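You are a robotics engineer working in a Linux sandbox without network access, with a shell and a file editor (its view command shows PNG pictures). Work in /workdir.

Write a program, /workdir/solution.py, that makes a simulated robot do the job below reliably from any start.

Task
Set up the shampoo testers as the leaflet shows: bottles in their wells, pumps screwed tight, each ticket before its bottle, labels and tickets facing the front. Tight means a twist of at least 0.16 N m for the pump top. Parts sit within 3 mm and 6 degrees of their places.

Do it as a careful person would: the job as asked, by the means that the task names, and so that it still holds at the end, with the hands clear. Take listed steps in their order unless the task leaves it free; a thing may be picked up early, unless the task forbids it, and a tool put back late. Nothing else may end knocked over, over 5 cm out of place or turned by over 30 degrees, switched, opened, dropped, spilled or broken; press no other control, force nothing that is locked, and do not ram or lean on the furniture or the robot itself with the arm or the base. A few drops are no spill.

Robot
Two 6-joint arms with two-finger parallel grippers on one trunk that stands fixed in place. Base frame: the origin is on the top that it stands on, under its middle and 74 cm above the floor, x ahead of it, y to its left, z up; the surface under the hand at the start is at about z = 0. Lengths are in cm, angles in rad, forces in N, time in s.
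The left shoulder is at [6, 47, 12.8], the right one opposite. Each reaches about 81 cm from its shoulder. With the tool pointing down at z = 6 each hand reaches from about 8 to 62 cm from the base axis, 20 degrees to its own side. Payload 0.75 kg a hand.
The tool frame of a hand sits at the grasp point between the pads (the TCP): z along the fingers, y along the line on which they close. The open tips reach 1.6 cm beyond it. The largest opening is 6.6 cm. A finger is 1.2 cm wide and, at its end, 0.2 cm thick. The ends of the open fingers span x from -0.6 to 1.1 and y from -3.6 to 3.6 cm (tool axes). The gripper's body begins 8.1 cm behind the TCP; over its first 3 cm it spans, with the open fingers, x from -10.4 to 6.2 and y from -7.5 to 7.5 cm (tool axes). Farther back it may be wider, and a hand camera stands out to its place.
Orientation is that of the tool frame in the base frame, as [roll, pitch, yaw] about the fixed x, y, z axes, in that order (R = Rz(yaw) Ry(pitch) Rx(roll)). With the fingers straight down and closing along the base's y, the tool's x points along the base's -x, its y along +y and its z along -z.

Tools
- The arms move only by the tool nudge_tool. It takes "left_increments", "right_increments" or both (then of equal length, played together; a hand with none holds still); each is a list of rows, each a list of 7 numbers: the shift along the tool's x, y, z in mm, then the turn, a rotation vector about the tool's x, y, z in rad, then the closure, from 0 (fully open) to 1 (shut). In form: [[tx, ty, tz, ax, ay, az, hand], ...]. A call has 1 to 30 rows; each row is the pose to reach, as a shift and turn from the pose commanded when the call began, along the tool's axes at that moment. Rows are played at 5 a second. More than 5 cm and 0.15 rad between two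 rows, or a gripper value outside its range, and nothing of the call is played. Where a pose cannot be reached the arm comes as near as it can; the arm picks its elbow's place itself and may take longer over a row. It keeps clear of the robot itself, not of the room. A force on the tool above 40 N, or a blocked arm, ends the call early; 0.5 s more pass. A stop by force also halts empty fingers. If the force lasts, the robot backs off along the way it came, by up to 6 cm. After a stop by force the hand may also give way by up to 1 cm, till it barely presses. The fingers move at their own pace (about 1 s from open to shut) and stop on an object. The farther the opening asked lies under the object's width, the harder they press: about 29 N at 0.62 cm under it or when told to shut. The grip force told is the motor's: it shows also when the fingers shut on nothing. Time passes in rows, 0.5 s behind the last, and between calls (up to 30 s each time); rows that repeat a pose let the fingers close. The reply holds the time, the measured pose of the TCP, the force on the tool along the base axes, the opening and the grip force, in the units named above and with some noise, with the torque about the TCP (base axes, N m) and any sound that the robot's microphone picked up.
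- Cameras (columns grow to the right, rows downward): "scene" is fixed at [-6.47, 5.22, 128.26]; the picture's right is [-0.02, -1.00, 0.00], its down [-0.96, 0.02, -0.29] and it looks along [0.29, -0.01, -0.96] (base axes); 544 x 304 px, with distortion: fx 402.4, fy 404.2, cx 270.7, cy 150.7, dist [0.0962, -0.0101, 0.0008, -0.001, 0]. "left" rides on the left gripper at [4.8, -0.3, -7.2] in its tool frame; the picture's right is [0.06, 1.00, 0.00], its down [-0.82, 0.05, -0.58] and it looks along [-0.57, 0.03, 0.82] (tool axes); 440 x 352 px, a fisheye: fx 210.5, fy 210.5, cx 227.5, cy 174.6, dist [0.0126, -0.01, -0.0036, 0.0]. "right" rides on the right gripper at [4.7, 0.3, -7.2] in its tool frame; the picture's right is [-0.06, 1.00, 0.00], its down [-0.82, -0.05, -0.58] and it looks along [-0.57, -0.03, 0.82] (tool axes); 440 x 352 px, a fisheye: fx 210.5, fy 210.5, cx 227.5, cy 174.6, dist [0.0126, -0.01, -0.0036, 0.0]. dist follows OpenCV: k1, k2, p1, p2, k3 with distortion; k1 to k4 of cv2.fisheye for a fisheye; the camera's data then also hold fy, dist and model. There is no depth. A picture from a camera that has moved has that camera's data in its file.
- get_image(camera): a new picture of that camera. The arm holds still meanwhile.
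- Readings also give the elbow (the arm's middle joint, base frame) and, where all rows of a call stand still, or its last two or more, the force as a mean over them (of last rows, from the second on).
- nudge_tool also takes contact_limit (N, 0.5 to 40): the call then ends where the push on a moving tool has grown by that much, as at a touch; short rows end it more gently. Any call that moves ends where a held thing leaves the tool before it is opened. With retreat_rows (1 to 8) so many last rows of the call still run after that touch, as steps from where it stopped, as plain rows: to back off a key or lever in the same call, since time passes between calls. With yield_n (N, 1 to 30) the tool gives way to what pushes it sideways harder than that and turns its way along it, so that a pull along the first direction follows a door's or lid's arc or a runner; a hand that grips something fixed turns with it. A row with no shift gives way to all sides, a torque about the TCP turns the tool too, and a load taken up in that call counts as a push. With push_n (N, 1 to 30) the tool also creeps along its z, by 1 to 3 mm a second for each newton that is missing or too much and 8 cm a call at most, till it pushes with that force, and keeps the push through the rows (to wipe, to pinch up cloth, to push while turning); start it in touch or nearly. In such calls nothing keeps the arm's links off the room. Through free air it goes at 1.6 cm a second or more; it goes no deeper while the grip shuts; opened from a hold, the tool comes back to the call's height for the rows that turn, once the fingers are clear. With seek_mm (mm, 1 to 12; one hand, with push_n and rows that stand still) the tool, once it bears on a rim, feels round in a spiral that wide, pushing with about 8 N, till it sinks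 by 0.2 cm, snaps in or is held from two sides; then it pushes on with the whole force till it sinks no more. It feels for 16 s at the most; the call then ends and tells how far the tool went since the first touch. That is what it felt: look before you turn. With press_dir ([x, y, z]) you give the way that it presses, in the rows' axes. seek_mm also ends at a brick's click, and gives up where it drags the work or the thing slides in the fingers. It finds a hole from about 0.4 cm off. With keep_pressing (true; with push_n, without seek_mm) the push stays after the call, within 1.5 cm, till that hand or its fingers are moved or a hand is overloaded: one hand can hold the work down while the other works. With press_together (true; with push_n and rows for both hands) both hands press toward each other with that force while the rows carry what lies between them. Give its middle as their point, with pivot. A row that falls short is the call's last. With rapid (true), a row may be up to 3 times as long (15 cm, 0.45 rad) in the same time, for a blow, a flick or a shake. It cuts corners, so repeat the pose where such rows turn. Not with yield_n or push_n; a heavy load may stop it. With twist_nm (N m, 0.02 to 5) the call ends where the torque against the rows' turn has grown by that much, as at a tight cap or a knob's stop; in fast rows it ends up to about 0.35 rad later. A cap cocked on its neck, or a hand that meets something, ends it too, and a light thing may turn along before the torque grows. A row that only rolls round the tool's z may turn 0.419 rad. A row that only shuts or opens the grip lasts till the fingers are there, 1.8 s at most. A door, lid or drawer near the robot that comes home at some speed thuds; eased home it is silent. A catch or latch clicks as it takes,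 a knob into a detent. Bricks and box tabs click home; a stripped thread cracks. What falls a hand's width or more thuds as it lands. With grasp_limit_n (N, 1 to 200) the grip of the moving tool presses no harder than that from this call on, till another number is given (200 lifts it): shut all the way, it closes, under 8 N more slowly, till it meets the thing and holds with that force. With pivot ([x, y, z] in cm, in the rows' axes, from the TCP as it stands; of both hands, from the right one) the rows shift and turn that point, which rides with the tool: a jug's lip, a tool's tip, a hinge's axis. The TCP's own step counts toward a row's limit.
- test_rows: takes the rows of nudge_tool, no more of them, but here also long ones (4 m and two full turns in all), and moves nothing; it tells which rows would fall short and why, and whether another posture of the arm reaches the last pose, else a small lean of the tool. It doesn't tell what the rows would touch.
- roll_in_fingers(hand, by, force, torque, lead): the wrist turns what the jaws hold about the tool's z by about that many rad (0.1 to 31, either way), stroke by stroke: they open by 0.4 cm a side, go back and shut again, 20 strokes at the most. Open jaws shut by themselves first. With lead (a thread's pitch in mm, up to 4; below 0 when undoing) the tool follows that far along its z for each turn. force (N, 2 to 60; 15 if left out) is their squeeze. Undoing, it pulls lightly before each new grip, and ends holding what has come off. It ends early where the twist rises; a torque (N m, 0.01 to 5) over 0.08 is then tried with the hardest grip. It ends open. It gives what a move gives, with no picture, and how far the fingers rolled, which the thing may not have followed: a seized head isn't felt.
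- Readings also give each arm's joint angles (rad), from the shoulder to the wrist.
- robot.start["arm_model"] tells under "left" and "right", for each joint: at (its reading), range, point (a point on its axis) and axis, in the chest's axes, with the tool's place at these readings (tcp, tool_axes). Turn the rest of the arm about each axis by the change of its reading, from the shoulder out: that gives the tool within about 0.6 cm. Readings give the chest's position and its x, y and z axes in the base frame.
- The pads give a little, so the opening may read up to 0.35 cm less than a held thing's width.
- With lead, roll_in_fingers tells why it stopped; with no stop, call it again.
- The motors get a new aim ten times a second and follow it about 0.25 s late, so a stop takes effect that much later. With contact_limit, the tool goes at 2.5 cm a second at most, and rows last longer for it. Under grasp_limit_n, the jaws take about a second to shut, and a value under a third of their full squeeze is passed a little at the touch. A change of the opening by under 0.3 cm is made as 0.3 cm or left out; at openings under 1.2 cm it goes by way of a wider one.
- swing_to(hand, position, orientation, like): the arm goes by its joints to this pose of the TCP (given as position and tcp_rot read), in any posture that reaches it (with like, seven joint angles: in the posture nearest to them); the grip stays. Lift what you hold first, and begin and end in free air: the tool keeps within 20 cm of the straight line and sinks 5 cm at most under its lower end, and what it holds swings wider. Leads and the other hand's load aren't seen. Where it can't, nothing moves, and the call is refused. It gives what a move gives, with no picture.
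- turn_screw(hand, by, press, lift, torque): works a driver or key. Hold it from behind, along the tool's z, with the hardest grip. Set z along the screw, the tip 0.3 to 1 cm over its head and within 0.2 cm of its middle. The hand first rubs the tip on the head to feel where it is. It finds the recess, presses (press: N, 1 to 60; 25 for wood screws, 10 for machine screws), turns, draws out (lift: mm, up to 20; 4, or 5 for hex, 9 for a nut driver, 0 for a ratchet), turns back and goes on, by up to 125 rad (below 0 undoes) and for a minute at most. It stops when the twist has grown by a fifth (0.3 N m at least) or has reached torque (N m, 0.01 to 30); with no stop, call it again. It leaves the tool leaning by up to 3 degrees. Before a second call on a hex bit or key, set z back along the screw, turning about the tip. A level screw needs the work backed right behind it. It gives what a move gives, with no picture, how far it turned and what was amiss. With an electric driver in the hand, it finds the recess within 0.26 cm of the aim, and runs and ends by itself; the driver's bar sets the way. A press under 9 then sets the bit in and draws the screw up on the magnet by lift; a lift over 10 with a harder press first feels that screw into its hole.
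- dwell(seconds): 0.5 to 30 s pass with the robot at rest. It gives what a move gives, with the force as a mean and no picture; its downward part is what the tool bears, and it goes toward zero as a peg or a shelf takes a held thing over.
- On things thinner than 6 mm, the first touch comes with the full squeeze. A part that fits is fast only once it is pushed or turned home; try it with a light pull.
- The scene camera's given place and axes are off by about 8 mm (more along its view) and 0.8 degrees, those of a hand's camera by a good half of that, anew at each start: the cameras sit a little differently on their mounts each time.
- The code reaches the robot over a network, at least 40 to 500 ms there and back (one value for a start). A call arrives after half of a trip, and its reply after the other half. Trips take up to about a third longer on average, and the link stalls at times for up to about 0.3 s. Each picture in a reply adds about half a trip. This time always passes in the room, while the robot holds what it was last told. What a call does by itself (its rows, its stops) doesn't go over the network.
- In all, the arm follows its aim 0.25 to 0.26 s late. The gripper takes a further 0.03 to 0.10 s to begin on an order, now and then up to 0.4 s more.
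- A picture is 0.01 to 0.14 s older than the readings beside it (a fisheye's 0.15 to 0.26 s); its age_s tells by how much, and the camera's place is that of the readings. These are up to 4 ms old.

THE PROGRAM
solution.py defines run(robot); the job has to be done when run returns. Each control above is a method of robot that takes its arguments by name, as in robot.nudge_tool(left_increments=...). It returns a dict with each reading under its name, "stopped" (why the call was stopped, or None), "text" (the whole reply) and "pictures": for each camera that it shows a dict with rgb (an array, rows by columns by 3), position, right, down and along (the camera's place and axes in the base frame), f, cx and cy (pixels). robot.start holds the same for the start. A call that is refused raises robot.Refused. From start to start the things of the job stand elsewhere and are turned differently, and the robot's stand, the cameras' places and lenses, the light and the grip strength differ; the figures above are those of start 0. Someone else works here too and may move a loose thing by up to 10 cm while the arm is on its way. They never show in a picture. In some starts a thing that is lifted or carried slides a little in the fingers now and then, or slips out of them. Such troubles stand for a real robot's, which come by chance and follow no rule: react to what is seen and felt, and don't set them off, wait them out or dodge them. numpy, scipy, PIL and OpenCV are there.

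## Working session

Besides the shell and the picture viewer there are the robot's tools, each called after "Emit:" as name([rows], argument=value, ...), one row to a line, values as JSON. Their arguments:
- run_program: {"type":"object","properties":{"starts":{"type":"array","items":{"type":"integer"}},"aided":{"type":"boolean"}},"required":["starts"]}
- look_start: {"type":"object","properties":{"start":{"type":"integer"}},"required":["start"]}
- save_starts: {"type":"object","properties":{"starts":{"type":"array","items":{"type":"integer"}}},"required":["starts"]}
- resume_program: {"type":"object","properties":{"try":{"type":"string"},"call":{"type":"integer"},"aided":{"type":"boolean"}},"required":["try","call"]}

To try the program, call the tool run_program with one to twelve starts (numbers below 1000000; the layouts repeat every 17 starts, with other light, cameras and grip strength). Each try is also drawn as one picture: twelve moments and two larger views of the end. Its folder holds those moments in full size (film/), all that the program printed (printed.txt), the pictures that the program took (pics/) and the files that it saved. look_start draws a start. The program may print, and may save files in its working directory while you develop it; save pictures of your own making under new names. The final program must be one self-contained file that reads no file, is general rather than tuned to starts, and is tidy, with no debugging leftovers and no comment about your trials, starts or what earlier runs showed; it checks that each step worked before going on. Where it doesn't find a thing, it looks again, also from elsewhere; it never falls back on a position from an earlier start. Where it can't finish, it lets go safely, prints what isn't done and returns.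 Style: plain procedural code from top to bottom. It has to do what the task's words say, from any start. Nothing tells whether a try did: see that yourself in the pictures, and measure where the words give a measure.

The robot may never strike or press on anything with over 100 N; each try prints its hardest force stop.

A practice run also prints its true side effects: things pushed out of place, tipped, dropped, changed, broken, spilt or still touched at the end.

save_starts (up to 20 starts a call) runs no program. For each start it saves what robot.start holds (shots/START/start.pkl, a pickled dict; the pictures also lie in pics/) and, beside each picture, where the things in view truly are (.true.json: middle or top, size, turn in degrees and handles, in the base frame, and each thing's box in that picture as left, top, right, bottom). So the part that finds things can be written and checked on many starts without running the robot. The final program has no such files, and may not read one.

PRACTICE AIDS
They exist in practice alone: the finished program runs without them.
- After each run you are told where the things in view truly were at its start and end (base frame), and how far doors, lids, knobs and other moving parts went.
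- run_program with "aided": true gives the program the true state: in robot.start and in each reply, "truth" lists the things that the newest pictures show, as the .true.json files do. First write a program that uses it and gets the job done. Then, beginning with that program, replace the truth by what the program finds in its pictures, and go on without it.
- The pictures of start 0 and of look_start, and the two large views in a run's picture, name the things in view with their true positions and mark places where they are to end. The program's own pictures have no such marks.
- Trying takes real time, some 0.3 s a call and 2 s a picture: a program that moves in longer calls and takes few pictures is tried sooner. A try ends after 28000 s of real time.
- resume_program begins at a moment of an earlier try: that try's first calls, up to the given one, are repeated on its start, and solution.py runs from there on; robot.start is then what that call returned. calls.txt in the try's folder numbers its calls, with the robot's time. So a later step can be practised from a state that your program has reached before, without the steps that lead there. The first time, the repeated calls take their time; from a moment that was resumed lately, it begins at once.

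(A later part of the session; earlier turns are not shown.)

```bash
cd /workdir && cat src/f_room.py src/g_move.py
```

```text
# ---------------------------------------------------------------- free room and paths
# A path is a list of joint vectors. Obstacles are boxes with rounded upright edges.

ROBOT_BOXES = [(shift(*centre), np.array([r, r, height]), r) for centre, r, height in [
    ((0, 0, 0), 4.5, 120), ((0, 0, 0), 5.5, 5), ((6, 47, 0), 11, 2.5), ((6, -47, 0), 11, 2.5),
    ((6, 47, 0), 7, 8), ((6, -47, 0), 7, 8)]]
PARKED = {side: pose(DOWN, (20, -45 * MIRROR[side], 27)) for side in MIRROR}


def room_of(boxes):
    frames, half, rounding = (np.array(column) for column in zip(*boxes))
    half[:, :2] -= rounding[:, None]
    return dict(back=inv(frames)[:, :3], half=half, rounding=rounding)


OWN_BASE = {side: room_of([(shift(*SHOULDER[side][:2]), [8.6, 8.6, 4.6], 8.6)]) for side in MIRROR}


def boxes_of(names):
    return [(place(name) @ local, half, r) for name in names
            for local, half, r in SHAPES[nodes[name]['kind']]['boxes']]


def obstacles(side, but=(), other_parked=True):
    """All that this arm could meet, but for the named things and what it holds itself."""
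    boxes = ROBOT_BOXES + belief['clutter'] + boxes_of(
        name for name in things() if name not in but and nodes[name]['parent'] != side)
    other = OTHER[side]
    if other_parked:
        arm = arm_spheres(other, inverse(other, PARKED[other]), FULL_OPENING)[-14:]
    else:
        arm = arm_spheres(other, true_joints(other), nodes[other + ' arm']['opening'])
    return dict(room_of(boxes), arm=arm)


def gaps(spheres, room):
    """The distance of each sphere from the nearest box."""
    local = room['back'][:, :, :3] @ spheres[:, :3].T + room['back'][:, :, 3:]
    x, y, z = (abs(local) - room['half'][:, :, None]).transpose(1, 0, 2)
    across = (np.hypot(np.maximum(x, 0), np.maximum(y, 0)) + np.minimum(np.maximum(x, y), 0)
              - room['rounding'][:, None])
    distance = (np.hypot(np.maximum(across, 0), np.maximum(z, 0))
                + np.minimum(np.maximum(across, z), 0))
    return distance.min(0) - spheres[:, 3]


FILLINGS = {
    'pump': np.array([[0, 0, z, .2] for z in np.linspace(TUBE_TIP + .2, -2, 8)]
                     + [[0, 0, -1, .46], [0, 0, .9, 1.55], [0, 0, 2.4, 1.15], [0, -2.6, 2.9, .35]]),
    'bottle': np.array([[x, y, z, 1] for x in (-1.16, 1.16) for y in (-1.16, 1.16)
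                        for z in (1, 2.7, 4.4, 6, 7.6)] + [[0, 0, 9.4, 1.1]]),
    'ticket': np.array([[x, 0, z, .15] for x in np.linspace(-2.85, 2.85, 7)
                        for z in np.linspace(.15, 5.05, 6)])}


def family(name):
    return next(word for word in FILLINGS if word in name)


def filling(name, T):
    """Spheres that fill a part in this pose."""
    spheres = FILLINGS[family(name)]
    return np.c_[apply(T, spheres[:, :3]), spheres[:, 3]]


def load_of(side):
    return next((name for name in things() if nodes[name]['parent'] == side), None)


def load_spheres(side):
    """The held thing's spheres in the tool's frame, or None."""
    name = load_of(side)
    return filling(name, nodes[name]['T']) if name else None


def sphere_gap(A, B):
    return (norm(A[:, None, :3] - B[:, :3], axis=2) - A[:, 3:] - B[:, 3]).min()


def clearance(side, q, opening, room, load=None):
    """The least gap round the arm. Fingertips and load may come close to the top."""
    spheres, tips = arm_spheres(side, q, opening), 2 * len(FINGER_SPHERES)
    least = min(gaps(spheres[:-10], OWN_BASE[side]).min() - 4.3,
                sphere_gap(spheres[:-10], spheres[-5:] * [1, 1, 1, 0]) - 6.2)
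    spheres = np.delete(spheres, -5, 0)
    spheres[tips:, 3] += 0.4
    low = spheres[:, 2] - spheres[:, 3]
    least = min(least, 5 * low[:tips].min(), low[tips:].min(), sphere_gap(spheres, room['arm']) - 4)
    if load is not None:
        load = np.c_[apply(forward(side, q), load[:, :3]), load[:, 3]]
        least = min(least, (load[:, 2] - load[:, 3]).min() + 1)
        spheres = np.r_[spheres, load]
    return min(gaps(spheres, room).min(), least)


def within_range(path):
    """No joint gets out of its range, or farther out of it than it begins."""
    return min(joint_room(q) for q in path) >= min(0, joint_room(path[0]) - .01)


def path_is_clear(side, path, opening, room, load, margin):
    """The margin is eased at an end of the path that lies nearer than that to something."""
    if not within_range(path):
        return False
    ends = [clearance(side, path[k], opening, room, load) for k in (0, -1)]
    lowest = min(forward(side, path[k])[2, 3] for k in (0, -1)) - .5
    for k in np.random.default_rng(0).permutation(len(path)):
        need = min(margin, ends[0] - .15 + .12 * k, ends[1] - .15 + .12 * (len(path) - 1 - k))
        if (clearance(side, path[k], opening, room, load) < need
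                or forward(side, path[k])[2, 3] < min(lowest, 15)):
            return False
    return True


def joint_line(a, b):
    return list(np.linspace(a, b, 2 + int(abs((b - a) * [1, 1, .8, .5, .5, .3]).max() / .03)))


def straight(side, A, B):
    distance, angle = apart(A, B)
    return [inverse(side, between(A, B, s))
            for s in np.linspace(0, 1, 2 + int(max(distance / 1.2, angle / .08)))]


def is_smooth(path):
    path = np.array(path)
    return not np.isnan(path).any() and abs(np.diff(path, axis=0)).max() < .5


def level_carry(side, A, B, long_way):
    """A path on which the tool turns about the vertical alone, so that a load stays upright."""
    angle = yaw_of(B @ inv(A))
    angle -= long_way * 2 * np.pi * np.sign(angle)
    end = pose(rz(angle) @ A[:3, :3], B[:3, 3])
    count = 2 + int(max(norm(B[:3, 3] - A[:3, 3]) / 1.5, abs(angle) / .08))
    return [inverse(side, pose(between(end, B, s)[:3, :3] @ end[:3, :3].T @ rz(s * angle) @ A[:3, :3],
                               A[:3, 3] + s * (B[:3, 3] - A[:3, 3])))
            for s in np.linspace(0, 1, count)]


def ways_out(side, q, rises):
    """Paths that lead away from a posture: up, back and up, or first sideways with these rises."""
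    T = forward(side, q)
    inward = unit((SHOULDER[side] - T[:3, 3]) * [1, 1, 0])
    moves = [(T, height) for height in (4, 9, 15, 21)]
    if T[2, 2] > -.97:
        moves += [(T @ shift(z=-7), height) for height in (0, 7)]
    moves += [(shift(*rz(way) @ [7, 0, rise]) @ T, 15.5 - rise)
              for rise in rises for way in rad(np.arange(0, 360, 45))]
    paths = [[q]]
    for corner, height in moves:
        for lean in (0, .3, .7, 1.2):
            path = straight(side, T, corner)[:-1] + straight(
                side, corner, shift(*height * (lean * inward + [0, 0, 1])) @ corner)[1:]
            if is_smooth(path) and within_range(path):
                paths.append(path)
                break
    return paths


def find_path(side, a, b, opening, room, load, upright, cramped=False):
    """A clear path between two postures, or None."""
    def crossings(p, q):
        if upright:
            return [level_carry(side, forward(side, p), forward(side, q), way) for way in (0, 1)]
        high = np.r_[(p[0] + q[0]) / 2, -.1, 1.45, 0, 1.5, (p[5] + q[5]) / 2]
        higher = np.r_[(p[0] + q[0]) / 2, -.5, 1.6, 0, 1.2, (p[5] + q[5]) / 2]
        return [joint_line(p, q)] + [joint_line(p, via) + joint_line(via, q)[1:]
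                                     for via in (high, higher)]

    rises = (0, 4, 10) if cramped else (1.5,) * int(load is not None and forward(side, a)[2, 3] < 7)
    pairs = sorted(product(ways_out(side, a, rises), ways_out(side, b, ())),
                   key=lambda pair: len(pair[0]) + len(pair[1]))
    for margin in (1.5, .75) if load is None else (2.5, 1.5, .75):
        for up, down in pairs:
            for across in crossings(up[-1], down[-1]):
                path = up[:-1] + across + down[-2::-1]
                if is_smooth(path) and path_is_clear(side, path, opening, room, load, margin):
                    return path
    return None


# ---------------------------------------------------------------- moving the arms
# The joints are soft: each command is set off by the expected sag, and by the friction against
# the way in which a joint is driven. Friction and a bias are learnt from where the arm rests.

SAG = np.array([0, 3.2, 2.5, 20, 14, 0]) / 1000
FRICTION = np.array([4, 11, 9, 2.5, 3, 5.5]) / 1000
hands = {}


def begin_hands(start):
    for side in MIRROR:
        hands[side] = dict(command=reading(start, side), closure=0, way=np.zeros(6),
                           bias=np.zeros(6), friction=FRICTION, emptied=False)


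def sag(side, q):
    T, axes, points = links(side, q)
    weights = [((points[1] + points[2]) / 2, .8, 2), (.55 * points[2] + .45 * points[3], .75, 4),
               (points[3] + 7 * T[:3, 2], .75, 6)]
    return SAG * sum(mass * .098 * (np.cross(centre - points, [0, 0, -1]) * axes).sum(1)
                     * (np.arange(6) < joints) for centre, mass, joints in weights)


def command_for(side, q):
    hand = hands[side]
    return forward(side, q - nodes[side + ' arm']['offsets'] - sag(side, q)
                   + hand['friction'] * hand['way'] + hand['bias'])


def note(reply):
    take_readings(reply)
    return reply


def send(robot, side, commands, **options):
    """Plays these commanded poses as rows, with more rows between those that lie far apart."""
    hand, waiting = hands[side], list(commands)
    while waiting:
        back, rows = inv(hand['command']), []
        while waiting and len(rows) < 30:
            distance, angle = apart(hand['command'], waiting[0])
            if distance > 4.8 or angle > .145:
                waiting.insert(0, between(hand['command'], waiting[0], .5))
            else:
                hand['command'] = waiting.pop(0)
                step = pose_step(back @ hand['command'])
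                rows.append([*(10 * step[:3]).tolist(), *step[3:].tolist(), hand['closure']])
        reply = note(robot.nudge_tool(**{side + '_increments': rows}, **options))
        if reply['stopped']:
            hand['emptied'] |= 'left the tool' in reply['stopped']
            get_in_step(robot, side)
            break
    return reply


def timed(side, path, speed):
    """Spreads a path over rows, starting and ending gently. The speed is in cm a row."""
    poses = [forward(side, q) for q in path]
    lengths = [max(distance, 32 * angle, 20 * abs(b - a).max(), 1e-6) for a, b, (distance, angle)
               in zip(path, path[1:], map(apart, poses, poses[1:]))]
    along = np.r_[0, np.cumsum(lengths)]
    count = int(np.ceil(along[-1] / speed)) + (2 if along[-1] > speed / 2 else 0)
    pace = np.minimum(np.minimum(np.arange(count) + 1, count - np.arange(count)), 3) if count > 4 \
        else np.ones(count)
    marks = np.cumsum(pace) / pace.sum() * along[-1]
    return np.array([np.interp(marks, along, column) for column in np.array(path).T]).T


def play(robot, side, path, speed=3, driven=1, **options):
    hand, commands, last = hands[side], [], path[0]
    for q in timed(side, path, speed):
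        hand['way'] = driven * np.where(abs(q - last) > 3e-4, np.sign(q - last), hand['way'])
        commands.append(command_for(side, q))
        last = q
    return send(robot, side, commands + commands[-1:] * 2, **options)


def joints_for(side, T):
    return inverse(side, T @ inv(nodes[side]['T']))


def settle(robot, side, T, tolerance=.12, tries=4):
    """Corrects the pose of a hand in free air. Returns how far off it is left.

    Only the joints that matter are driven; the others rest in the middle of their friction."""
    hand = hands[side]
    for attempt in range(tries + 1):
        now, H = true_joints(side), place(side)
        miss = np.r_[(T - H)[:3, 3], 8 * turn_of(T[:3, :3] @ H[:3, :3].T)]
        if norm(miss) < tolerance or attempt == tries:
            return norm(miss)
        _, axes, points = links(side, now)
        J = np.c_[np.cross(axes, H[:3, 3] - points), 8 * axes].T
        step = np.linalg.solve(J.T @ J + 9 * np.eye(6), J.T @ miss)
        step *= abs(step) * norm(J, axis=0) > .25 * norm(miss)
        hand['way'] = np.sign(step)
        send(robot, side, [command_for(side, now + step)] * 3)
        short = np.clip(now + step - true_joints(side), -.008, .008)
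        hand['friction'] = np.clip(hand['friction'] + .35 * short * hand['way'], FRICTION / 2,
                                   2 * FRICTION)
        hand['bias'] = np.clip(hand['bias'] + .35 * short, -.012, .012)


def get_in_step(robot, side):
    """Makes the commanded pose known again; the hand stays where it is."""
    hand = hands[side]
    hand.update(way=np.zeros(6), bias=np.zeros(6))
    for T in (command_for(side, true_joints(side)), reading(belief['reply'], side)):
        hand['command'] = T
        angles = Rotation.from_matrix(T[:3, :3]).as_euler('xyz')
        try:
            note(robot.swing_to(hand=side, position=T[:3, 3].tolist(), orientation=angles.tolist(),
                                like=list(belief['reply'][side + '_joint angles'])))
            return
        except robot.Refused:
            continue


def relax(robot, side):
    """Takes the strain off a hand that presses on something."""
    play(robot, side, [true_joints(side)] * 2, driven=0)


def set_opening(robot, side, opening, **options):
    hands[side].update(closure=float(np.clip(1 - opening / FULL_OPENING, 0, 1)), emptied=False)
    return send(robot, side, [hands[side]['command']] * 2, **options)


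def slide(robot, side, T, speed=1.5):
    """Moves the hand in a straight line, as far as the joints allow."""
    now = true_joints(side)
    path = straight(side, forward(side, now), T @ inv(nodes[side]['T']))[1:]
    allowed = takewhile(lambda q: joint_room(q) > -.13 and abs(q - now).max() < 2, path)
    play(robot, side, [now, now, *allowed], speed)


def reach(robot, side, T, tolerance):
    """Moves the hand a short way and corrects its pose. Tells whether nothing was in the way."""
    slide(robot, side, T, 1)
    if apart(place(side), T)[0] < 1.3 and settle(robot, side, T, tolerance, 5) < .5:
        return True
    get_in_step(robot, side)
    return False


def go_to(robot, side, T, upright=False, speed=3):
    """Moves the hand to a pose on a clear path. Tells whether it got there."""
    goal = joints_for(side, T)
    if joint_room(goal) < 0:
        return False
    task = (side, true_joints(side), goal, nodes[side + ' arm']['opening'],
            obstacles(side, other_parked=False), load_spheres(side), upright)
    path = find_path(*task) or find_path(*task, cramped=True)
    hands[side]['bias'] = np.zeros(6)
    if path is None or play(robot, side, path, speed)['stopped']:
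        return False
    if apart(place(side), T)[0] > 1.2:
        get_in_step(robot, side)
    return True


def park(robot, side):
    return (apart(place(side), PARKED[side])[0] < 4
            or go_to(robot, side, PARKED[side], speed=4))


def travel(robot, side, T, **options):
    """Only one arm is out at a time."""
    return park(robot, OTHER[side]) and go_to(robot, side, T, **options)
```

```bash
cd /workdir && cat src/h_plan.py src/i_find.py
```

```text
# ---------------------------------------------------------------- planning a move of a thing
# A grasp is the tool's pose in the thing's frame. The ease of a step runs from 0 (impossible)
# to 1 (ample room for the arm and its joints).

APPROACH = 5.5
LIFT = {'bottle': 3.6, 'ticket': 2.8, 'pump': 2}
ENTRY = {'bottle': 3.6, 'ticket': 2.5, 'pump': 9.8}


def make_grasp(T, width, opening, cost, final=True):
    return dict(T=T, width=width, opening=opening, cost=cost, final=final)


def pump_roll(T):
    """The turn about a pump's axis that brings its x on top."""
    return np.arctan2(T[2, 1], T[2, 0])


def bottle_grasps():
    return [make_grasp(pose(rz(quarter * np.pi / 2) @ ry(rad(tilt)) @ DOWN, (0, 0, 7.2)), 4.32,
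                       opening, (tilt / 60) ** 2 + 6.2 - opening)
            for quarter, tilt, opening in product(range(4), range(-60, 61, 15), (6.2, 5.5))]


def ticket_grasps(T):
    """By the faces at the top edge; a ticket that lies flat is taken by its side edges."""
    out, up = [], np.sign(T[2, 1])
    for half, tilt, x in product((0, np.pi), (0, -12, 12, -25, 25, -40, 40), (0, -1.6, 1.6)):
        G = pose(rz(half) @ ry(rad(tilt)) @ DOWN, (x, 0, TICKET_TOP - 1.1))
        out.append(make_grasp(G @ shift(z=-1.3), .3, 1.7, (tilt / 45) ** 2 + abs(x) / 4))
    for half, tilt in product((0, np.pi), rad([40, 50, 60])) if abs(T[2, 1]) > .7 else ():
        G = pose(rz(up * np.pi / 2) @ ry(tilt) @ DOWN @ rz(half), (0, -up * .15, 3.6))
        tip = 1.45 + (.25 + .4 * np.cos(tilt)) / np.sin(tilt)
        out.append(make_grasp(G @ shift(z=-tip), 6, FULL_OPENING, 1, False))
    return out


def pump_grasps(T, nozzle_known):
    """By the collar, or by the tube to draw the pump out into the open."""
    def grip(z, tilt, lean, swing, back):
        R = rz(pump_roll(T) + rad(lean)) @ ry(rad(tilt)) @ DOWN @ rz(rad(swing))
        return pose(R, (0, 0, z)) @ shift(z=-back)

    lying, out = abs(T[2, 2]) < .6, []
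    leans = ((0, -7, 7, -13, 13) if lying else range(0, 360, 20)) if nozzle_known else ()
    for tilt, lean, swing in product(range(40, 141, 10), leans, (0, 180)):
        askew = lying * abs(lean) / 13
        cost = ((tilt - 65) / 60) ** 2 + .8 * askew + .2 * (swing == 0)
        out.append(make_grasp(grip(.8, tilt, lean, swing, .55 + .45 * askew), 3.1, 4.6 - .5 * askew,
                              cost, tilt <= 90))
    random = np.random.default_rng(0)
    for k in range(1600):
        z = -1.2 if k % 5 == 0 else random.uniform(-7.4, -2.9)
        tilt, lean, swing = random.normal([90, 0, 0], [25, 22 if lying else 180, 5])
        cost = 1 + ((tilt - 90) / 70) ** 2 + lying * abs(lean) / 60 + abs(swing) / 20 - z / 8
        width = .9 if z > -2 else .4
        out.append(make_grasp(grip(z, tilt, lean, swing + 180 * (k % 2), 1.05), width, width + 1.1,
                              cost, False))
    return out


def grasps_of(name):
    kind, T = nodes[name]['kind'], place(name)
    grasps = (bottle_grasps() if 'bottle' in name else ticket_grasps(T) if 'ticket' in name
              else pump_grasps(T, kind == 'pump'))
    own = room_of(SHAPES[kind]['boxes'])
    return [g for g in grasps if gaps(hand_spheres(g['T'], g['opening']), own).min() > .1]


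def ease(side, poses, opening, room, load=None):
    postures, least = [], 1
    for T in poses:
        postures.append(inverse(side, T))
        if joint_room(postures[-1]) <= .04:
            return 0
        least = min(least, (joint_room(postures[-1]) - .03) / .15, (postures[-1][2] - .38) / .35)
    if abs(np.diff(postures, axis=0)).max(initial=0) > 1.2:
        return 0
    for q in postures:
        least = min(least, clearance(side, q, opening, room, load) - .1)
        if least <= 0:
            return 0
    return least


def ease_at(side, name, grasp, T, height, room):
    """The ease of reaching a thing at T with open fingers and of lifting it this high."""
    at = T @ grasp['T']
    least = ease(side, [at @ shift(z=-back) for back in (0, 1.8, 3.6, APPROACH)], grasp['opening'],
                 room)
    if least:
        least = min(least, ease(side, [shift(z=height * s) @ at for s in (.5, 1)], grasp['width'],
                                room))
        before, after = (gaps(filling(name, shift(z=z) @ T), room).min()
                         for z in (0, height))
        least *= after > min(.1, before - .3)
    return least


def rest_slots():
    return [place('rest') @ shift(k * REST_PITCH, 0, REST_FLOOR) for k in (-1, 0, 1)]


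def resting_places(name, room):
    """Poses in which a thing can be put down for a while, the roomier ones first."""
    T = place(name)
    if family(name) == 'ticket':
        taken = [place(other)[:3, 3] for other in things() if 'ticket' in other and other != name]
        return [S @ pose(rz(half)) for S in rest_slots() for half in (0, np.pi)
                if all(norm(p - S[:3, 3]) > 4 for p in taken)]
    lying = np.eye(4)
    if family(name) == 'pump':
        roll = pump_roll(T)
        nozzle = np.clip(wrap(roll + np.pi / 2), -1.8, 1.8)
        lying = pose(ry(-np.pi / 2) @ rz(np.pi / 2 - nozzle), (0, 0, COLLAR_RADIUS))
    found = []
    for x, y, yaw in product(range(12, 50, 3), range(-36, 40, 3), rad(np.arange(0, 360, 30))):
        X = flat_pose(x, y, yaw) @ lying
        gap = gaps(filling(name, X), room).min()
        if gap > 2.5:
            found.append((norm(X[:2, 3] - T[:2, 3]) / 15 - min(gap, 6) / 2, X))
    return [X for _, X in sorted(found, key=lambda entry: entry[0])]


def can_carry(side, name, grasp, start, end, room):
    load = filling(name, inv(grasp['T']))
    a, b = (inverse(side, T @ grasp['T']) for T in (start, end))
    upright = family(name) == 'bottle' and start[2, 2] > .9
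    return find_path(side, a, b, grasp['width'], room, load, upright) is not None


def alike(A, B):
    distance, angle = apart(A, B)
    return distance < 1.5 and angle < .2


def distinct(entries, count):
    """The cheapest of the entries (cost, arm, grasp, ...) whose arms or grasps differ clearly."""
    kept = []
    for entry in sorted(entries, key=lambda entry: entry[0]):
        if len(kept) < count and not any(entry[1] == other[1] and alike(entry[2]['T'], other[2]['T'])
                                         for other in kept):
            kept.append(entry)
    return kept


def plan_move(name, support, goals):
    """The next move of a part: to one of its goals on the support if possible, else to a rest.

    Returns the arm, the grasp, the next support and the pose on it, or None."""
    T, kind, grasps = place(name), family(name), grasps_of(name)
    goals = [place(support) @ goal for goal in goals]
    rooms = {side: obstacles(side, [name]) for side in MIRROR}

    def effort(side, grasp, X, height):
        value = ease_at(side, name, grasp, X, height, rooms[side])
        failures = sum(side == arm and alike(X @ grasp['T'], tool) for arm, tool in belief['failed'])
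        return 2 * (1 - value) ** 2 + failures if value else np.inf

    def cheapest(options, under, height, final):
        for cost, side, grasp, X in sorted(options, key=lambda option: option[0])[:20]:
            if can_carry(side, name, grasp, shift(z=LIFT[kind]) @ T, shift(z=height) @ X, rooms[side]):
                return dict(cost=cost, side=side, grasp=grasp, start=T, support=under,
                            to=inv(place(under)) @ X, final=final)

    picks, ends, direct, detours = [], [], [], []
    for side, grasp in product(MIRROR, grasps):
        pick = grasp['cost'] + effort(side, grasp, T, LIFT[kind])
        puts = sorted((effort(side, grasp, X, ENTRY[kind]), k)
                      for k, X in enumerate(goals * grasp['final']))
        puts = [(put, goals[k]) for put, k in puts[:3] if put < np.inf]
        ends += [(grasp['cost'] + put, side, grasp) for put, _ in puts[:1]]
        if pick < np.inf:
            picks.append((pick, side, grasp))
            direct += [(pick + put, side, grasp, X) for put, X in puts]
    best = cheapest(direct, support, ENTRY[kind], True)
    if best and best['cost'] < 1.6 or not picks:
        return best
    picks, ends = distinct(picks, 10), distinct(ends, 24)
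    for X in resting_places(name, rooms['left']):
        firsts = [(pick + effort(side, grasp, X, LIFT[kind]), side, grasp) for pick, side, grasp in picks]
        firsts = [first for first in firsts if first[0] < np.inf]
        if firsts:
            second = min([5] + [end + effort(side, grasp, X, LIFT[kind]) for end, side, grasp in ends])
            detours += [(1 + first + second, side, grasp, X) for first, side, grasp in firsts[:2]]
        if sum(detour[0] < picks[0][0] + 4 for detour in detours) >= 40:
            break
    detour = cheapest(detours, 'rest' if kind == 'ticket' else None, LIFT[kind], False)
    return min(filter(None, [best, detour]), key=lambda plan: plan['cost'], default=None)


# ---------------------------------------------------------------- finding things on the top
# The views vote on the colour at each point of a level grid. Where the votes form a thing's
# cross-section, its shape is matched to the pictures.

CELL = 0.5
TINTS = {'fig': .26 * unit(HUES['fig']), 'olive': .28 * unit(HUES['olive']),
         'almond': .48 * unit(HUES['almond']), 'wood': .25 * unit(HUES['almond'])}
TOP_TINT = np.array([-.06, 0, .06])
GRID = np.stack(np.meshgrid(np.arange(-4, 70, CELL), np.arange(-48, 66, CELL), indexing='ij'), -1)


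def area_round(point, radius):
    return norm(GRID - point[:2], axis=2) < radius


def ramp(value, low, high):
    return np.clip((value - low) / (high - low), 0, 1).astype(np.float32)


def likeness(view, colour):
    """For each pixel, how much it looks like this colour (0 to 1)."""
    if colour not in view:
        light = view['image'].mean(2)
        tint = view['image'] / (light[..., None] + .08)
        tint -= tint.mean(2, keepdims=True)
        if colour == 'dark':
            view[colour] = ramp(light, .75, .55) * ramp(norm(tint, axis=2), .3, .15)
        elif colour == 'white':
            view[colour] = (ramp(tint[..., 0] - tint[..., 2], .03, .1) * ramp(light, .5, .8)
                            * ramp(norm(tint, axis=2), .3, .2))
        elif colour == 'odd':
            view[colour] = np.maximum(ramp(abs(light - .95), .35, .5), ramp(norm(tint, axis=2), .05, .09))
        else:
            along = (tint + TOP_TINT) @ unit(TINTS[colour])
            view[colour] = (ramp(along / norm(TINTS[colour]), .4, .9)
                            * ramp(along / (norm(tint + TOP_TINT, axis=2) + 1e-6), .72, .87))
    return view[colour]


def unexplained(view, known):
    """Marks the free pixels that show none of the known things."""
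    mask = view['mask'].copy()
    for kind, T in known:
        for local, half, _ in SHAPES[kind]['boxes']:
            points = np.stack(np.meshgrid(*[np.linspace(-h, h, 2 + int(h)) for h in half]), -1)
            X = apply(inv(view['pose']) @ T @ local, points.reshape(-1, 3))
            X = X[X[:, 2] > .2 * norm(X, axis=1)]
            if len(X):
                cv2.fillConvexPoly(mask, cv2.convexHull(project(view, X).astype(np.int32)), 0)
    return cv2.erode(mask, np.ones((3, 3), np.uint8))


def votes(views, masks, colour, height):
    """The mean likeness over the grid at this height, with more weight on the nearer views."""
    points, total, weights = np.dstack([GRID, np.full(GRID.shape[:2], height)]), 0, .05
    for view, mask in zip(views, masks):
        uv = pixels(view, points)
        weight = (sample(mask, uv, cv2.INTER_NEAREST)
                  * view['f'] / 6 / np.maximum(norm(points - view['pose'][:3, 3], axis=-1), 25))
        total, weights = total + weight * sample(likeness(view, colour), uv), weights + weight
    return (total / weights).astype(np.float32)


def peaks(scores, poses, shifts, count):
    """The best distinct poses. The scores are indexed by pose and by the two axes of shifts."""
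    found = []
    similar = np.array([[apart(A, B)[1] < .6 for A in poses] for B in poses])
    while len(found) < count and scores.max() > 0:
        k, i, j = np.unravel_index(scores.argmax(), scores.shape)
        found.append(shift(*shifts[i, j]) @ poses[k])
        scores[similar[k]] *= norm(shifts - shifts[i, j], axis=2) > 3.5
    return found


def by_colour(views, kind, colour, poses, heights, count, allowed=True, known=()):
    """The likeliest places of a thing on the grid, tried in each of the poses."""
    reach = CELL * np.ceil(norm(SHAPES[kind]['point'], axis=1).max() / CELL + 4)
    offsets = np.arange(-reach, reach + CELL / 2, CELL)
    patch = np.stack(np.meshgrid(offsets, offsets, indexing='ij'), -1).reshape(-1, 2)
    masks = [unexplained(view, known) for view in views]
    layers, scores = [votes(views, masks, colour, z) for z in heights], []
    for T in poses:
        room = room_of([(T @ local, half, r) for local, half, r in SHAPES[kind]['boxes']])
        gap = np.array([gaps(np.c_[patch, np.tile([z, 0], (len(patch), 1))], room) for z in heights])
        inside, round_it = ramp(gap, .3, -.1), (gap > .6) & (gap < 1.9)
        kernels = inside / inside.sum() - round_it / round_it.sum()
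        scores.append(sum(cv2.filter2D(layer, -1, kernel.reshape(len(offsets), -1),
                                       borderType=cv2.BORDER_CONSTANT)
                          for layer, kernel in zip(layers, kernels)))
    return peaks(np.array(scores) * allowed - .12, poses, GRID, count)


def blobs(views, colour, size, count, allowed, known):
    """The likeliest middles, at any height, of a patch of this colour and size."""
    masks, heights = [unexplained(view, known) for view in views], np.arange(.3, 15, .7)
    room, scores = room_of(boxes_of(things())), []
    for z in heights:
        points = np.c_[GRID.reshape(-1, 2), np.tile([z, 0], (GRID[..., 0].size, 1))]
        free = (gaps(points, room) > .2).reshape(GRID.shape[:2])
        scores.append(cv2.GaussianBlur(votes(views, masks, colour, z), (0, 0), size / 3 / CELL)
                      * free * allowed)
    scores, found = np.array(scores), []
    while len(found) < count and scores.max() > .25:
        k, i, j = np.unravel_index(scores.argmax(), scores.shape)
        found.append(np.r_[GRID[i, j], heights[k]])
        scores[abs(heights - heights[k]) < size] *= ~area_round(found[-1], size)
    return found


def by_edges(views, kind, poses, reach, count, step=CELL):
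    """The likeliest places of a thing within reach (along x and y) of any of the poses."""
    shifts = np.stack(np.meshgrid(*[np.arange(-r, r + .1, step) for r in reach], indexing='ij'), -1)
    moves = np.c_[shifts.reshape(-1, 2), np.zeros(shifts[..., 0].size)]
    scores = [edge_scores(views, kind, T, (), np.c_[moves @ T[:3, :3], 0 * moves]) for T in poses]
    return peaks(np.reshape(scores, (len(poses), *shifts.shape[:2])), poses, shifts, count)


def turned(T, step_deg, span_deg=360):
    return [pose(rz(yaw)) @ T for yaw in rad(np.arange(0, span_deg, step_deg))]


def shown(view, kind, T, others=()):
    """How much of a thing's edges a view should show."""
    i = visible_edges(view, kind, T, others)
    return edge_geometry(view, kind, T, i)[2].sum() if len(i) else 0


def face_colour(views, colour, T, points, others):
    """The mean likeness at points on a face that looks along -y, and how well it was seen."""
    points, total, weights = apply(T, points), 0, 0
    for view in views:
        eye, uv = view['pose'][:3, 3], pixels(view, points)
        weight = (ramp(unit(points - eye) @ T[:3, 1], .2, .55) * view['f'] / 6
                  / norm(points - eye, axis=1) * sample(view['mask'], uv, cv2.INTER_NEAREST))
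        for other in others:
            weight *= ~blocked(eye, points, *other)
        total += (weight * sample(likeness(view, colour), uv)).mean()
        weights += weight.mean()
    return total / (weights + 1e-6), weights


def patch_of(x, y, z):
    """Points that cover a range of x and of z."""
    return np.array([[a, y, b] for a in np.linspace(*x, 5) for b in np.linspace(*z, 5)])
```

```bash
cd /workdir && cat src/j_things.py src/k_look.py
```

```text
# ---------------------------------------------------------------- the things of the job

LEVEL = np.eye(4)
LYING_PUMP = pose(ry(np.pi / 2), (0, 0, COLLAR_RADIUS))
LYING_BOTTLE = pose(ry(np.pi / 2), (0, 0, 2.21))
LYING_TICKET = pose(rx(np.pi / 2), (0, 0, .15))
LEAFLET_BOTTLES = [(-3.1, 21.7), (.3, 21), (3.7, 20.2)]
PUMPS = ['pump 1', 'pump 2', 'pump 3']
WORK_AREA = (GRID[..., 0] > 2) & (GRID[..., 0] < 64) & (GRID[..., 1] < 54)


def is_known(name):
    return name in nodes and nodes[name]['kind'] is not None


def learn_from(views, name):
    """Tracks a thing through earlier views, the fullest first, to refine it and the cameras."""
    now, kind, good = belief['reply'], nodes[name]['kind'], 0
    for view in sorted(views, key=lambda v: -shown(v, kind, place(name))):
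        take_readings(view['reply'])
        good += track(view, name, .6)['good']
    for view in views:
        take_readings(view['reply'])
        view['pose'] = place(view['camera'] + ' camera')
    take_readings(now)
    return good


def best_fit(views, kind, guesses, covariance_of):
    fits = [match(views, kind, T, covariance_of(T), surroundings()) for T in guesses]
    return max((fit for fit in fits if fit['amount'] > 15), key=lambda fit: fit['quality'],
               default=dict(quality=0))


def find_stand(views):
    """The stand comes first: it tells how the cameras really sit."""
    for T in by_colour(views, 'stand', 'dark', turned(LEVEL, 5, 180), [STAND_TOP - .1], 1,
                       GRID[..., 0] > 14):
        fullest, scores = sorted(views, key=lambda view: -shown(view, 'stand', T))[:4], []
        for X in turned(LEVEL, 180):
            add_node('stand', T @ X, loose_on_top(T, 2, 4), None, 'stand')
            scores.append(np.mean([
                match([view], 'stand', T @ X, uncertainty('stand', view['camera'] + ' camera'))['quality']
                for view in fullest]))
        add_node('stand', T @ pose(rz(np.pi * np.argmax(scores))), loose_on_top(T, 2, 4), None, 'stand')
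        if max(scores) < .65 or learn_from(views, 'stand') < 2:
            forget('stand')


def find_fixture(views, name, area=WORK_AREA):
    if name == 'leaflet':
        guesses = by_edges(views, name, [flat_pose(60, 8, rad(yaw)) for yaw in range(-110, -69, 4)],
                           (14, 30), 4, 1)
    else:
        colour, heights = {'rest': ('wood', [1, 2]), 'holder': ('white', [.3, 9.6])}[name]
        guesses = by_colour(views, name, colour, turned(LEVEL, 5, 180), heights, 3, area)
    fit = best_fit(views, name, guesses, lambda T: loose_on_top(T, 1, 4))
    if fit['quality'] > .37:
        add_node(name, fit['T'], loose_on_top(fit['T'], .3, 1), None, name)


def read_leaflet(views):
    """The hues from left to right, as seen from the stand's front; None if they are unclear."""
    face = place('leaflet') @ LEAFLET_FACE @ inv(front_face(0))
    seen = [{hue: face_colour(views, hue, face, patch_of((x - .5, x + .8), 0, (z - 1, z + 1.4)), ())[0]
             for hue in HUES} for x, z in LEAFLET_BOTTLES]
    scores = {order: sum(colours[hue] for colours, hue in zip(seen, order))
              for order in permutations(HUES)}
    first, second = sorted(scores, key=scores.get, reverse=True)[:2]
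    belief['lf'] = scores[first], scores[second]
    if scores[first] > .5 and scores[first] > scores[second] + .15:
        return first


def find_bottle(views, hue, area=WORK_AREA):
    body = hue + ' body'
    guesses = (by_colour(views, body, hue, turned(LEVEL, 15, 90), [2, 5, 8], 2, area)
               + by_colour(views, body, hue, turned(LYING_BOTTLE, 10), [1, 3], 2, area))
    fit = best_fit(views, body, guesses, lambda T: loose_on_top(T, .8, 12))
    if fit['quality'] > .5:
        add_node(hue + ' bottle', fit['T'], loose_on_top(fit['T'], .25, 3), None, body)


def find_ticket(views, hue):
    card, face = hue + ' card', patch_of((-2.7, 2.7), -.16, (2.1, 4.9))
    colours = [max(face_colour(views, hue, T @ X, face, surroundings())[0] for X in turned(LEVEL, 180))
               for T in rest_slots()]
    belief['tc'] = colours
    fit = best_fit(views, card, [rest_slots()[np.argmax(colours)]],
                   lambda T: spread((.3, .2, .1), (5, .5, 2)))
    if fit['quality'] > .4:
        add_node(hue + ' ticket', inv(place('rest')) @ fit['T'],
                 spread((.2, .1, .05), (3, .5, 1.5)), 'rest', card)


def find_pumps(views, names, area=WORK_AREA):
    """Pumps are white: on the top they show by their colour, on the holder by their edges."""
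    guesses = by_colour(views, 'pump axis', 'white', turned(LYING_PUMP, 10), [1.5], 9 * len(names),
                        area, surroundings())
    if is_known('holder'):
        H = place('holder')
        guesses += by_edges(views, 'pump axis', [shift(*H[:2, 3], .4) @ T for T in turned(LYING_PUMP, 15)],
                            abs(H[:2, :2]) @ [5, 12], 8)
    fits = [match(views, 'pump axis', T, spread(.5, (7, 7, FIXED)), surroundings()) for T in guesses]
    names = list(names)
    for fit in sorted(fits, key=lambda fit: -fit['quality'] * min(fit['amount'] / 100, 1)):
        collar = apply(fit['T'], [0, 0, .9])
        free = gaps(np.array([[*collar, 0]]), room_of(boxes_of(things()))).min() > 1
        if names and free and fit['quality'] > .45 and 1 < collar[2] < 4:
            add_node(names.pop(0), fit['T'], spread(.3, (3, 3, FIXED)), None, 'pump axis')
            belief.setdefault('pq', []).append(fit['quality'])


def find_fallen(views, name, area):
    """Searches for a part in any pose and at any height, wherever its colour shows."""
    hue, part = name.split()[0], family(name)
    kind, colour, size, bulk = {'bottle': (hue + ' body', hue, 4.5, 4.5),
                                'ticket': (hue + ' card', hue, 4, 2.6),
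                                'pump': ('pump axis', 'white', 3, 1.4)}[part]
    similar = {'pump': ('pump', 'holder'), 'almond': ('almond', 'rest')}.get(hue, (hue,))
    known = [thing for thing in surroundings() if thing[0].split()[0] in (*similar, 'leaflet')]
    room = room_of(boxes_of(things()) + [(shift(z=-50), np.array([99., 99, 50]), 0)])
    tilts = range(0, {'ticket': 91, 'bottle': 121, 'pump': 181}[part], 30)
    tilted = [pose(rx(rad(tilt)) @ ry(roll)) @ shift(z=-bulk)
              for tilt, roll in product(tilts, (0, np.pi / 2) if part == 'ticket' else [0])]
    A, last = adjoint(shift(z=bulk)), nodes.get(name, {}).get('last')
    wide = A @ spread(.7, 11) @ A.T
    fits = [] if last is None else [match(views, kind, last, wide, surroundings(), 0, 6)]
    for middle in blobs(views, colour, size, 3, area, known):
        guesses = [shift(*middle) @ T for X in tilted for T in turned(X, 30)]
        guesses = [T for T in guesses if gaps(filling(name, T), room).min() > -2.5]
        near = sorted(views, key=lambda view: -sum(shown(view, kind, T) for T in guesses[::9]))[:4]
        fits += [match(near, kind, T, wide, surroundings()) for T in guesses]
    fits = [match(views, kind, fit['T'], spread(.2, 3), surroundings())
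            for fit in sorted(fits, key=lambda fit: -fit['merit'])[:6] if fit['merit'] > 0]
    fit = max(fits, key=lambda fit: fit['merit'], default=dict(quality=0))
    belief['ff'] = fit['quality']
    if fit['quality'] > .45:
        add_node(name, fit['T'], spread(.25, 3), None, kind)


def turn_node(name, angle, kind):
    """Turns a thing's own frame about its z, once its front is known."""
    node, F = nodes[name], np.eye(len(belief['P']))
    F[node['slot'], node['slot']] = adjoint(pose(rz(-angle)))
    belief['P'] = F @ belief['P'] @ F.T
    node.update(T=node['T'] @ pose(rz(angle)), kind=kind)


def find_label(views, name):
    """The label is on the side that least shows the thing's hue. Tells whether that is clear."""
    hue, plain = name.split()[0], []
    sides, label = ((4, patch_of((-1, 1), -2.22, (4.6, 7.8))) if 'bottle' in name
                    else (2, patch_of((-2, 2), -.16, (2.8, 4.2))))
    for X in turned(LEVEL, 360 / sides):
        colour, weight = face_colour(views, hue, place(name) @ X, label, surroundings([name]))
        plain.append((colour * weight + .06) / (weight + .15))
    first, second = sorted(plain)[:2]
    belief['plain'] = plain
    if second - first > .27 and first < .42:
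        turn_node(name, np.argmin(plain) * 2 * np.pi / sides, name)
        return True
    return False


def find_nozzle(views, name):
    """Tries the pump's nozzle all round its axis. Tells whether one way fits clearly best."""
    rolls, T = rad(np.arange(0, 360, 15)), place(name)
    fits = [match(views, 'nozzle', T @ pose(rz(roll)), spread(.06, (.5, .5, 6)),
                  surroundings([name]) + [('pump axis', T)]) for roll in rolls]
    scores = np.array([fit['quality'] * fit['amount'] / (fit['amount'] + 8) for fit in fits])
    best = scores.argmax()
    belief['nz'] = (scores[best], scores[abs(wrap(rolls - rolls[best])) > .7].max())
    if scores[best] > max(.45, .1 + scores[abs(wrap(rolls - rolls[best])) > .7].max()):
        turn_node(name, yaw_of(inv(T) @ fits[best]['T']), 'pump')
        loosen(name, spread(FIXED, (FIXED, FIXED, 6)))
        return True
    return False


def map_clutter(views):
    """Whatever else stands on the top counts as a box as high as a bottle."""
    known = surroundings()
    odd = votes(views, [unexplained(view, known) for view in views], 'odd', 1) > .6
    cells = np.c_[GRID.reshape(-1, 2), np.tile([1.5, 0], (odd.size, 1))]
    odd &= (gaps(cells, room_of(boxes_of(things()) + ROBOT_BOXES)) > 3).reshape(odd.shape)
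    odd &= (GRID[..., 0] > 4) & ~area_round(SHOULDER['left'], 19) & ~area_round(SHOULDER['right'], 19)
    odd = cv2.morphologyEx(np.uint8(odd), cv2.MORPH_OPEN, np.ones((5, 5), np.uint8))
    belief['clutter'] = []
    for outline in cv2.findContours(odd, cv2.RETR_EXTERNAL, cv2.CHAIN_APPROX_NONE)[0]:
        corners = GRID[outline[:, 0, 1], outline[:, 0, 0]]
        low, high = corners.min(0), corners.max(0)
        belief['clutter'].append((shift(*(low + high) / 2), np.r_[(high - low) / 2 + .5, 11.5], 0))


# ---------------------------------------------------------------- looking about

SURVEY = {'left': [(18, 38), (16, 12), (34, 6), (50, 16), (46, 36), (33, 24)],
          'right': [(14, -26), (16, -4), (36, 4), (50, -4), (50, -27), (32, -20)]}
SURVEY_ROLLS = [-2.2, -.6, 1.2, 2.4, .4, -1.4]
FIXTURES = ['stand', 'rest', 'holder', 'leaflet']
COLOURED = [hue + part for part in (' bottle', ' ticket') for hue in HUES]


def unseen_room(height):
    """Boxes that keep the arms above whatever has not been found yet."""
    return [(shift(60), np.array([42., 120, height]), 0), (shift(30), np.array([60., 34, height]), 0),
            (shift(80), np.array([28., 120, 28]), 0)]


def snapshot(robot, camera):
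    note(robot.dwell(seconds=.5))
    return make_view(robot.get_image(camera=camera)['pictures'][camera], camera)


def slack_of(name):
    """How far a thing may have moved unnoticed."""
    parent = nodes[name]['parent']
    if parent in MIRROR:
        A, across = adjoint(inv(nodes[name]['T'])), .1 if 'ticket' in name else 1
        return A @ spread((.6, .12 * across, .8), (2.5 * across, 9, 2.5 * across)) @ A.T
    if parent:
        return spread((.4, .1, .3), (3, 12, 2)) if 'ticket' in name else spread(.2, 5)
    return loose_on_top(name, 1.2, 12) + (spread(.2, (4, 4, 25)) if 'pump' in name else 0)


def look(robot, side, names, least=.5):
    """Takes a picture, learns from the stand and these things, and tells which of them showed."""
    view = snapshot(robot, side)
    if 'stand' not in names and shown(view, 'stand', place('stand')) > 60:
        track(view, 'stand', .65)
    view['found'] = [name for name in names if track(view, name, least, slack_of(name))['good']]
    return view


def viewpoints(side, target, distance, flattest, other_parked=True):
    """Free poses of the hand from which its camera has the target in view."""
    random, found = belief['random'], []
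    room, mount = obstacles(side, (), other_parked), nodes[side + ' camera']['T'][:3, 3]
    for _ in range(500):
        slant = rad(flattest) * np.sqrt(random.uniform())
        R = (rz(random.uniform(-np.pi, np.pi)) @ ry(np.pi - slant)
             @ rz(random.uniform(-np.pi, np.pi)) @ ry(rad(14)))
        T = pose(R, target - R @ (mount + distance * np.array([-.24, 0, .97])))
        q = inverse(side, T)
        if joint_room(q) > .1 and abs(q[3]) < 1.4 and clearance(side, q, FULL_OPENING, room) > 2.5:
            found.append(T)
    return found


def eye_at(side, T):
    return (T @ nodes[side + ' camera']['T'])[:3, 3]


def drawback(eye, points, names):
    """How poorly these points of the parts show: hidden by other things, or a ticket edge-on."""
    hidden = np.any([blocked(eye, points, *other) for other in surroundings(names)], 0).mean()
    return hidden + sum(2 * max(.7 - facing(eye, place(name)), 0) for name in names if 'ticket' in name)


def watch_ticket(robot, side, name):
    """Brings the free hand to where it sees the face of the held ticket. Tells whether it did."""
    corners = apply(place(name), [[x, 0, z] for x in (-3, 3) for z in (-2, 2)])
    options = [(drawback(eye_at(side, T), corners, [name]) + distance / 40, T) for distance in (19, 23, 28)
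               for T in viewpoints(side, corners.mean(0), distance, 65, False)]
    return any(go_to(robot, side, T, speed=4)
               for cost, T in sorted(options, key=lambda option: option[0])[:6] if cost < 1.6)


def survey(robot):
    """Views of the whole top, from high above and with the wrists turned in many ways."""
    views = []
    for side in MIRROR:
        for (x, y), roll in zip(SURVEY[side], SURVEY_ROLLS):
            poses = sorted(viewpoints(side, np.array([x, y, 0]), 34, 40), key=lambda T: (
                abs(inverse(side, T)[[3, 5]] - [0, roll]) @ [.5, 1]))
            if any(travel(robot, side, T, speed=4) for T in poses[:4]):
                views.append(snapshot(robot, side))
        park(robot, side)
    return views + [snapshot(robot, 'scene')]


def look_from_elsewhere(robot, target, earlier, names=(), distance=21):
    """A view of the target from a side that the earlier views have not covered, or None."""
    covered = [unit(view['pose'][:3, 3] - target) for view in earlier
               if norm(view['pose'][:3, 3] - target) < 1.7 * distance
               and sample(view['mask'], pixels(view, target[None]), cv2.INTER_NEAREST)[0]]
    options = []
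    for side in MIRROR:
        far_off = apart(place(side), PARKED[side])[0] < 4
        for T in viewpoints(side, target, distance, 55):
            eye = eye_at(side, T)
            novelty = min([norm(unit(eye - target) - way) for way in covered] + [.8])
            effort = .02 * norm(inverse(side, T) - true_joints(side)) + .15 * far_off
            options.append((effort - novelty + drawback(eye, target[None], names), side, T))
    for _, side, T in sorted(options, key=lambda option: option[0])[:8]:
        if travel(robot, side, T, speed=4):
            return look(robot, side, names)


def views_round(robot, target, count, distance):
    views = []
    for _ in range(count):
        views += filter(None, [look_from_elsewhere(robot, target, views, distance=distance)])
    return views


def views_under_holder(robot):
    return [view for y in (-5, 5) if is_known('holder')
            for view in views_round(robot, apply(place('holder'), [0, y, 2]), 2, 28)]


def look_closely(robot, name, views):
    """Adds a new view of a part to the views. Tells whether the part showed in it."""
    middle = apply(place(name), [0, 0, {'bottle': 6, 'ticket': 3.5, 'pump': 1}[family(name)]])
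    view = look_from_elsewhere(robot, middle, views, [name])
    views += filter(None, [view])
    return bool(view and view['found'])


def study(robot, name, views):
    """Looks at a part from new sides until its front is known. Tells whether it is really there.

    A pump may keep its nozzle hidden."""
    seen, missed, is_pump = 0, 0, 'pump' in name
    while seen < (4 if is_pump else 7) and missed < 3:
        found = look_closely(robot, name, views)
        seen, missed = seen + found, missed + (not found)
        if (seen >= 2 and find_nozzle(views, name)) if is_pump else (seen and find_label(views, name)):
            return True
    if is_pump and seen > missed:
        turn_node(name, pump_roll(place(name)) + np.pi / 2, 'pump axis')
    return is_pump and seen > missed


def find(views, name, area=WORK_AREA):
    """Searches for a thing in the poses that it usually has. Tells whether it is known now."""
    if name == 'stand':
        find_stand(views)
    elif name in FIXTURES:
        find_fixture(views, name, area)
    elif 'bottle' in name:
        find_bottle(views, name.split()[0], area)
    elif 'ticket' in name and is_known('rest'):
        find_ticket(views, name.split()[0])
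    elif 'pump' in name:
        find_pumps(views, [name] + [pump for pump in PUMPS if pump not in nodes and pump != name], area)
    return is_known(name)


def confirm(robot, name, views, finders, area=WORK_AREA):
    """Tries the finders in turn, until the part is seen from close by where one of them has it."""
    for finder in finders:
        if not is_known(name):
            finder(views, name, area)
        if is_known(name) and study(robot, name, views):
            return True
        forget(name)
    return False


def explore(robot):
    """Finds all the things and reads the leaflet. Returns the hues from left to right, or None."""
    views, order = [], None
    for _ in range(3):
        fresh = survey(robot)
        views += fresh
        if is_known('stand'):
            learn_from(fresh, 'stand')
        if is_known('stand') or find(views, 'stand'):
            missing = [name for name in FIXTURES + COLOURED if not (is_known(name) or find(views, name))]
            order = is_known('leaflet') and read_leaflet(views)
            if order and not missing:
                break
    if not order:
        return None
    views += views_under_holder(robot)
    find(views, PUMPS[0])
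    map_clutter(views)
    for name in COLOURED + PUMPS:
        confirm(robot, name, views, [find, find])
    return order


def lose(name):
    """Gives up the belief in a part's pose; it is only kept as the place to search round."""
    nodes[name].update(last=place(name), kind=None)


def recheck_fixtures(views):
    """Searches anew for any of the larger things that the views do not show in its place."""
    for name in filter(is_known, FIXTURES[:3]):
        T = place(name)
        fit = match(views, name, T, spread(.15, .5), surroundings([name]))
        if fit['amount'] > 150 and fit['quality'] < (.2 if name == 'holder' else .4):
            forget(name)
            if not find(views, name):
                add_node(name, T, loose_on_top(T, .5, 2), None, name)
            elif name != 'stand' and apart(T, place(name))[1] > np.pi / 2:
                turn_node(name, np.pi, name)


def note_support(name):
    """Notes what a newly found part stands in, if anything."""
    T = place(name)
    supports = [hue + ' bottle' for hue in HUES] if 'pump' in name else ['stand', 'rest']
    for support in filter(is_known, supports):
        if T[2, 2] > .95 and gaps(np.array([[*T[:3, 3], 0]]), room_of(boxes_of([support])))[0] < .5:
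            attach(name, support, spread(.05, .5))


def locate(robot, name):
    """Makes sure that a part's pose is known, searching for it anew if it was lost."""
    if is_known(name):
        return True
    clutter, last = belief['clutter'], nodes.get(name, {}).get('last')
    for attempt in range(3):
        belief['clutter'] = clutter + unseen_room(14.5)[:2]
        if last is None or attempt:
            views, area = survey(robot), WORK_AREA
            learn_from(views, 'stand')
            views += views_under_holder(robot) if 'pump' in name else []
        else:
            middle = np.r_[last[:2, 3], 3]
            views, area = views_round(robot, middle, 5, 31), WORK_AREA & area_round(middle, 20)
        belief['clutter'] = clutter
        recheck_fixtures(views)
        if views and confirm(robot, name, views, [find_fallen, find], area):
            note_support(name)
            belief['clutter'] = [box for box in clutter if norm((box[0] - place(name))[:2, 3]) > 4]
            return True
    return False
```

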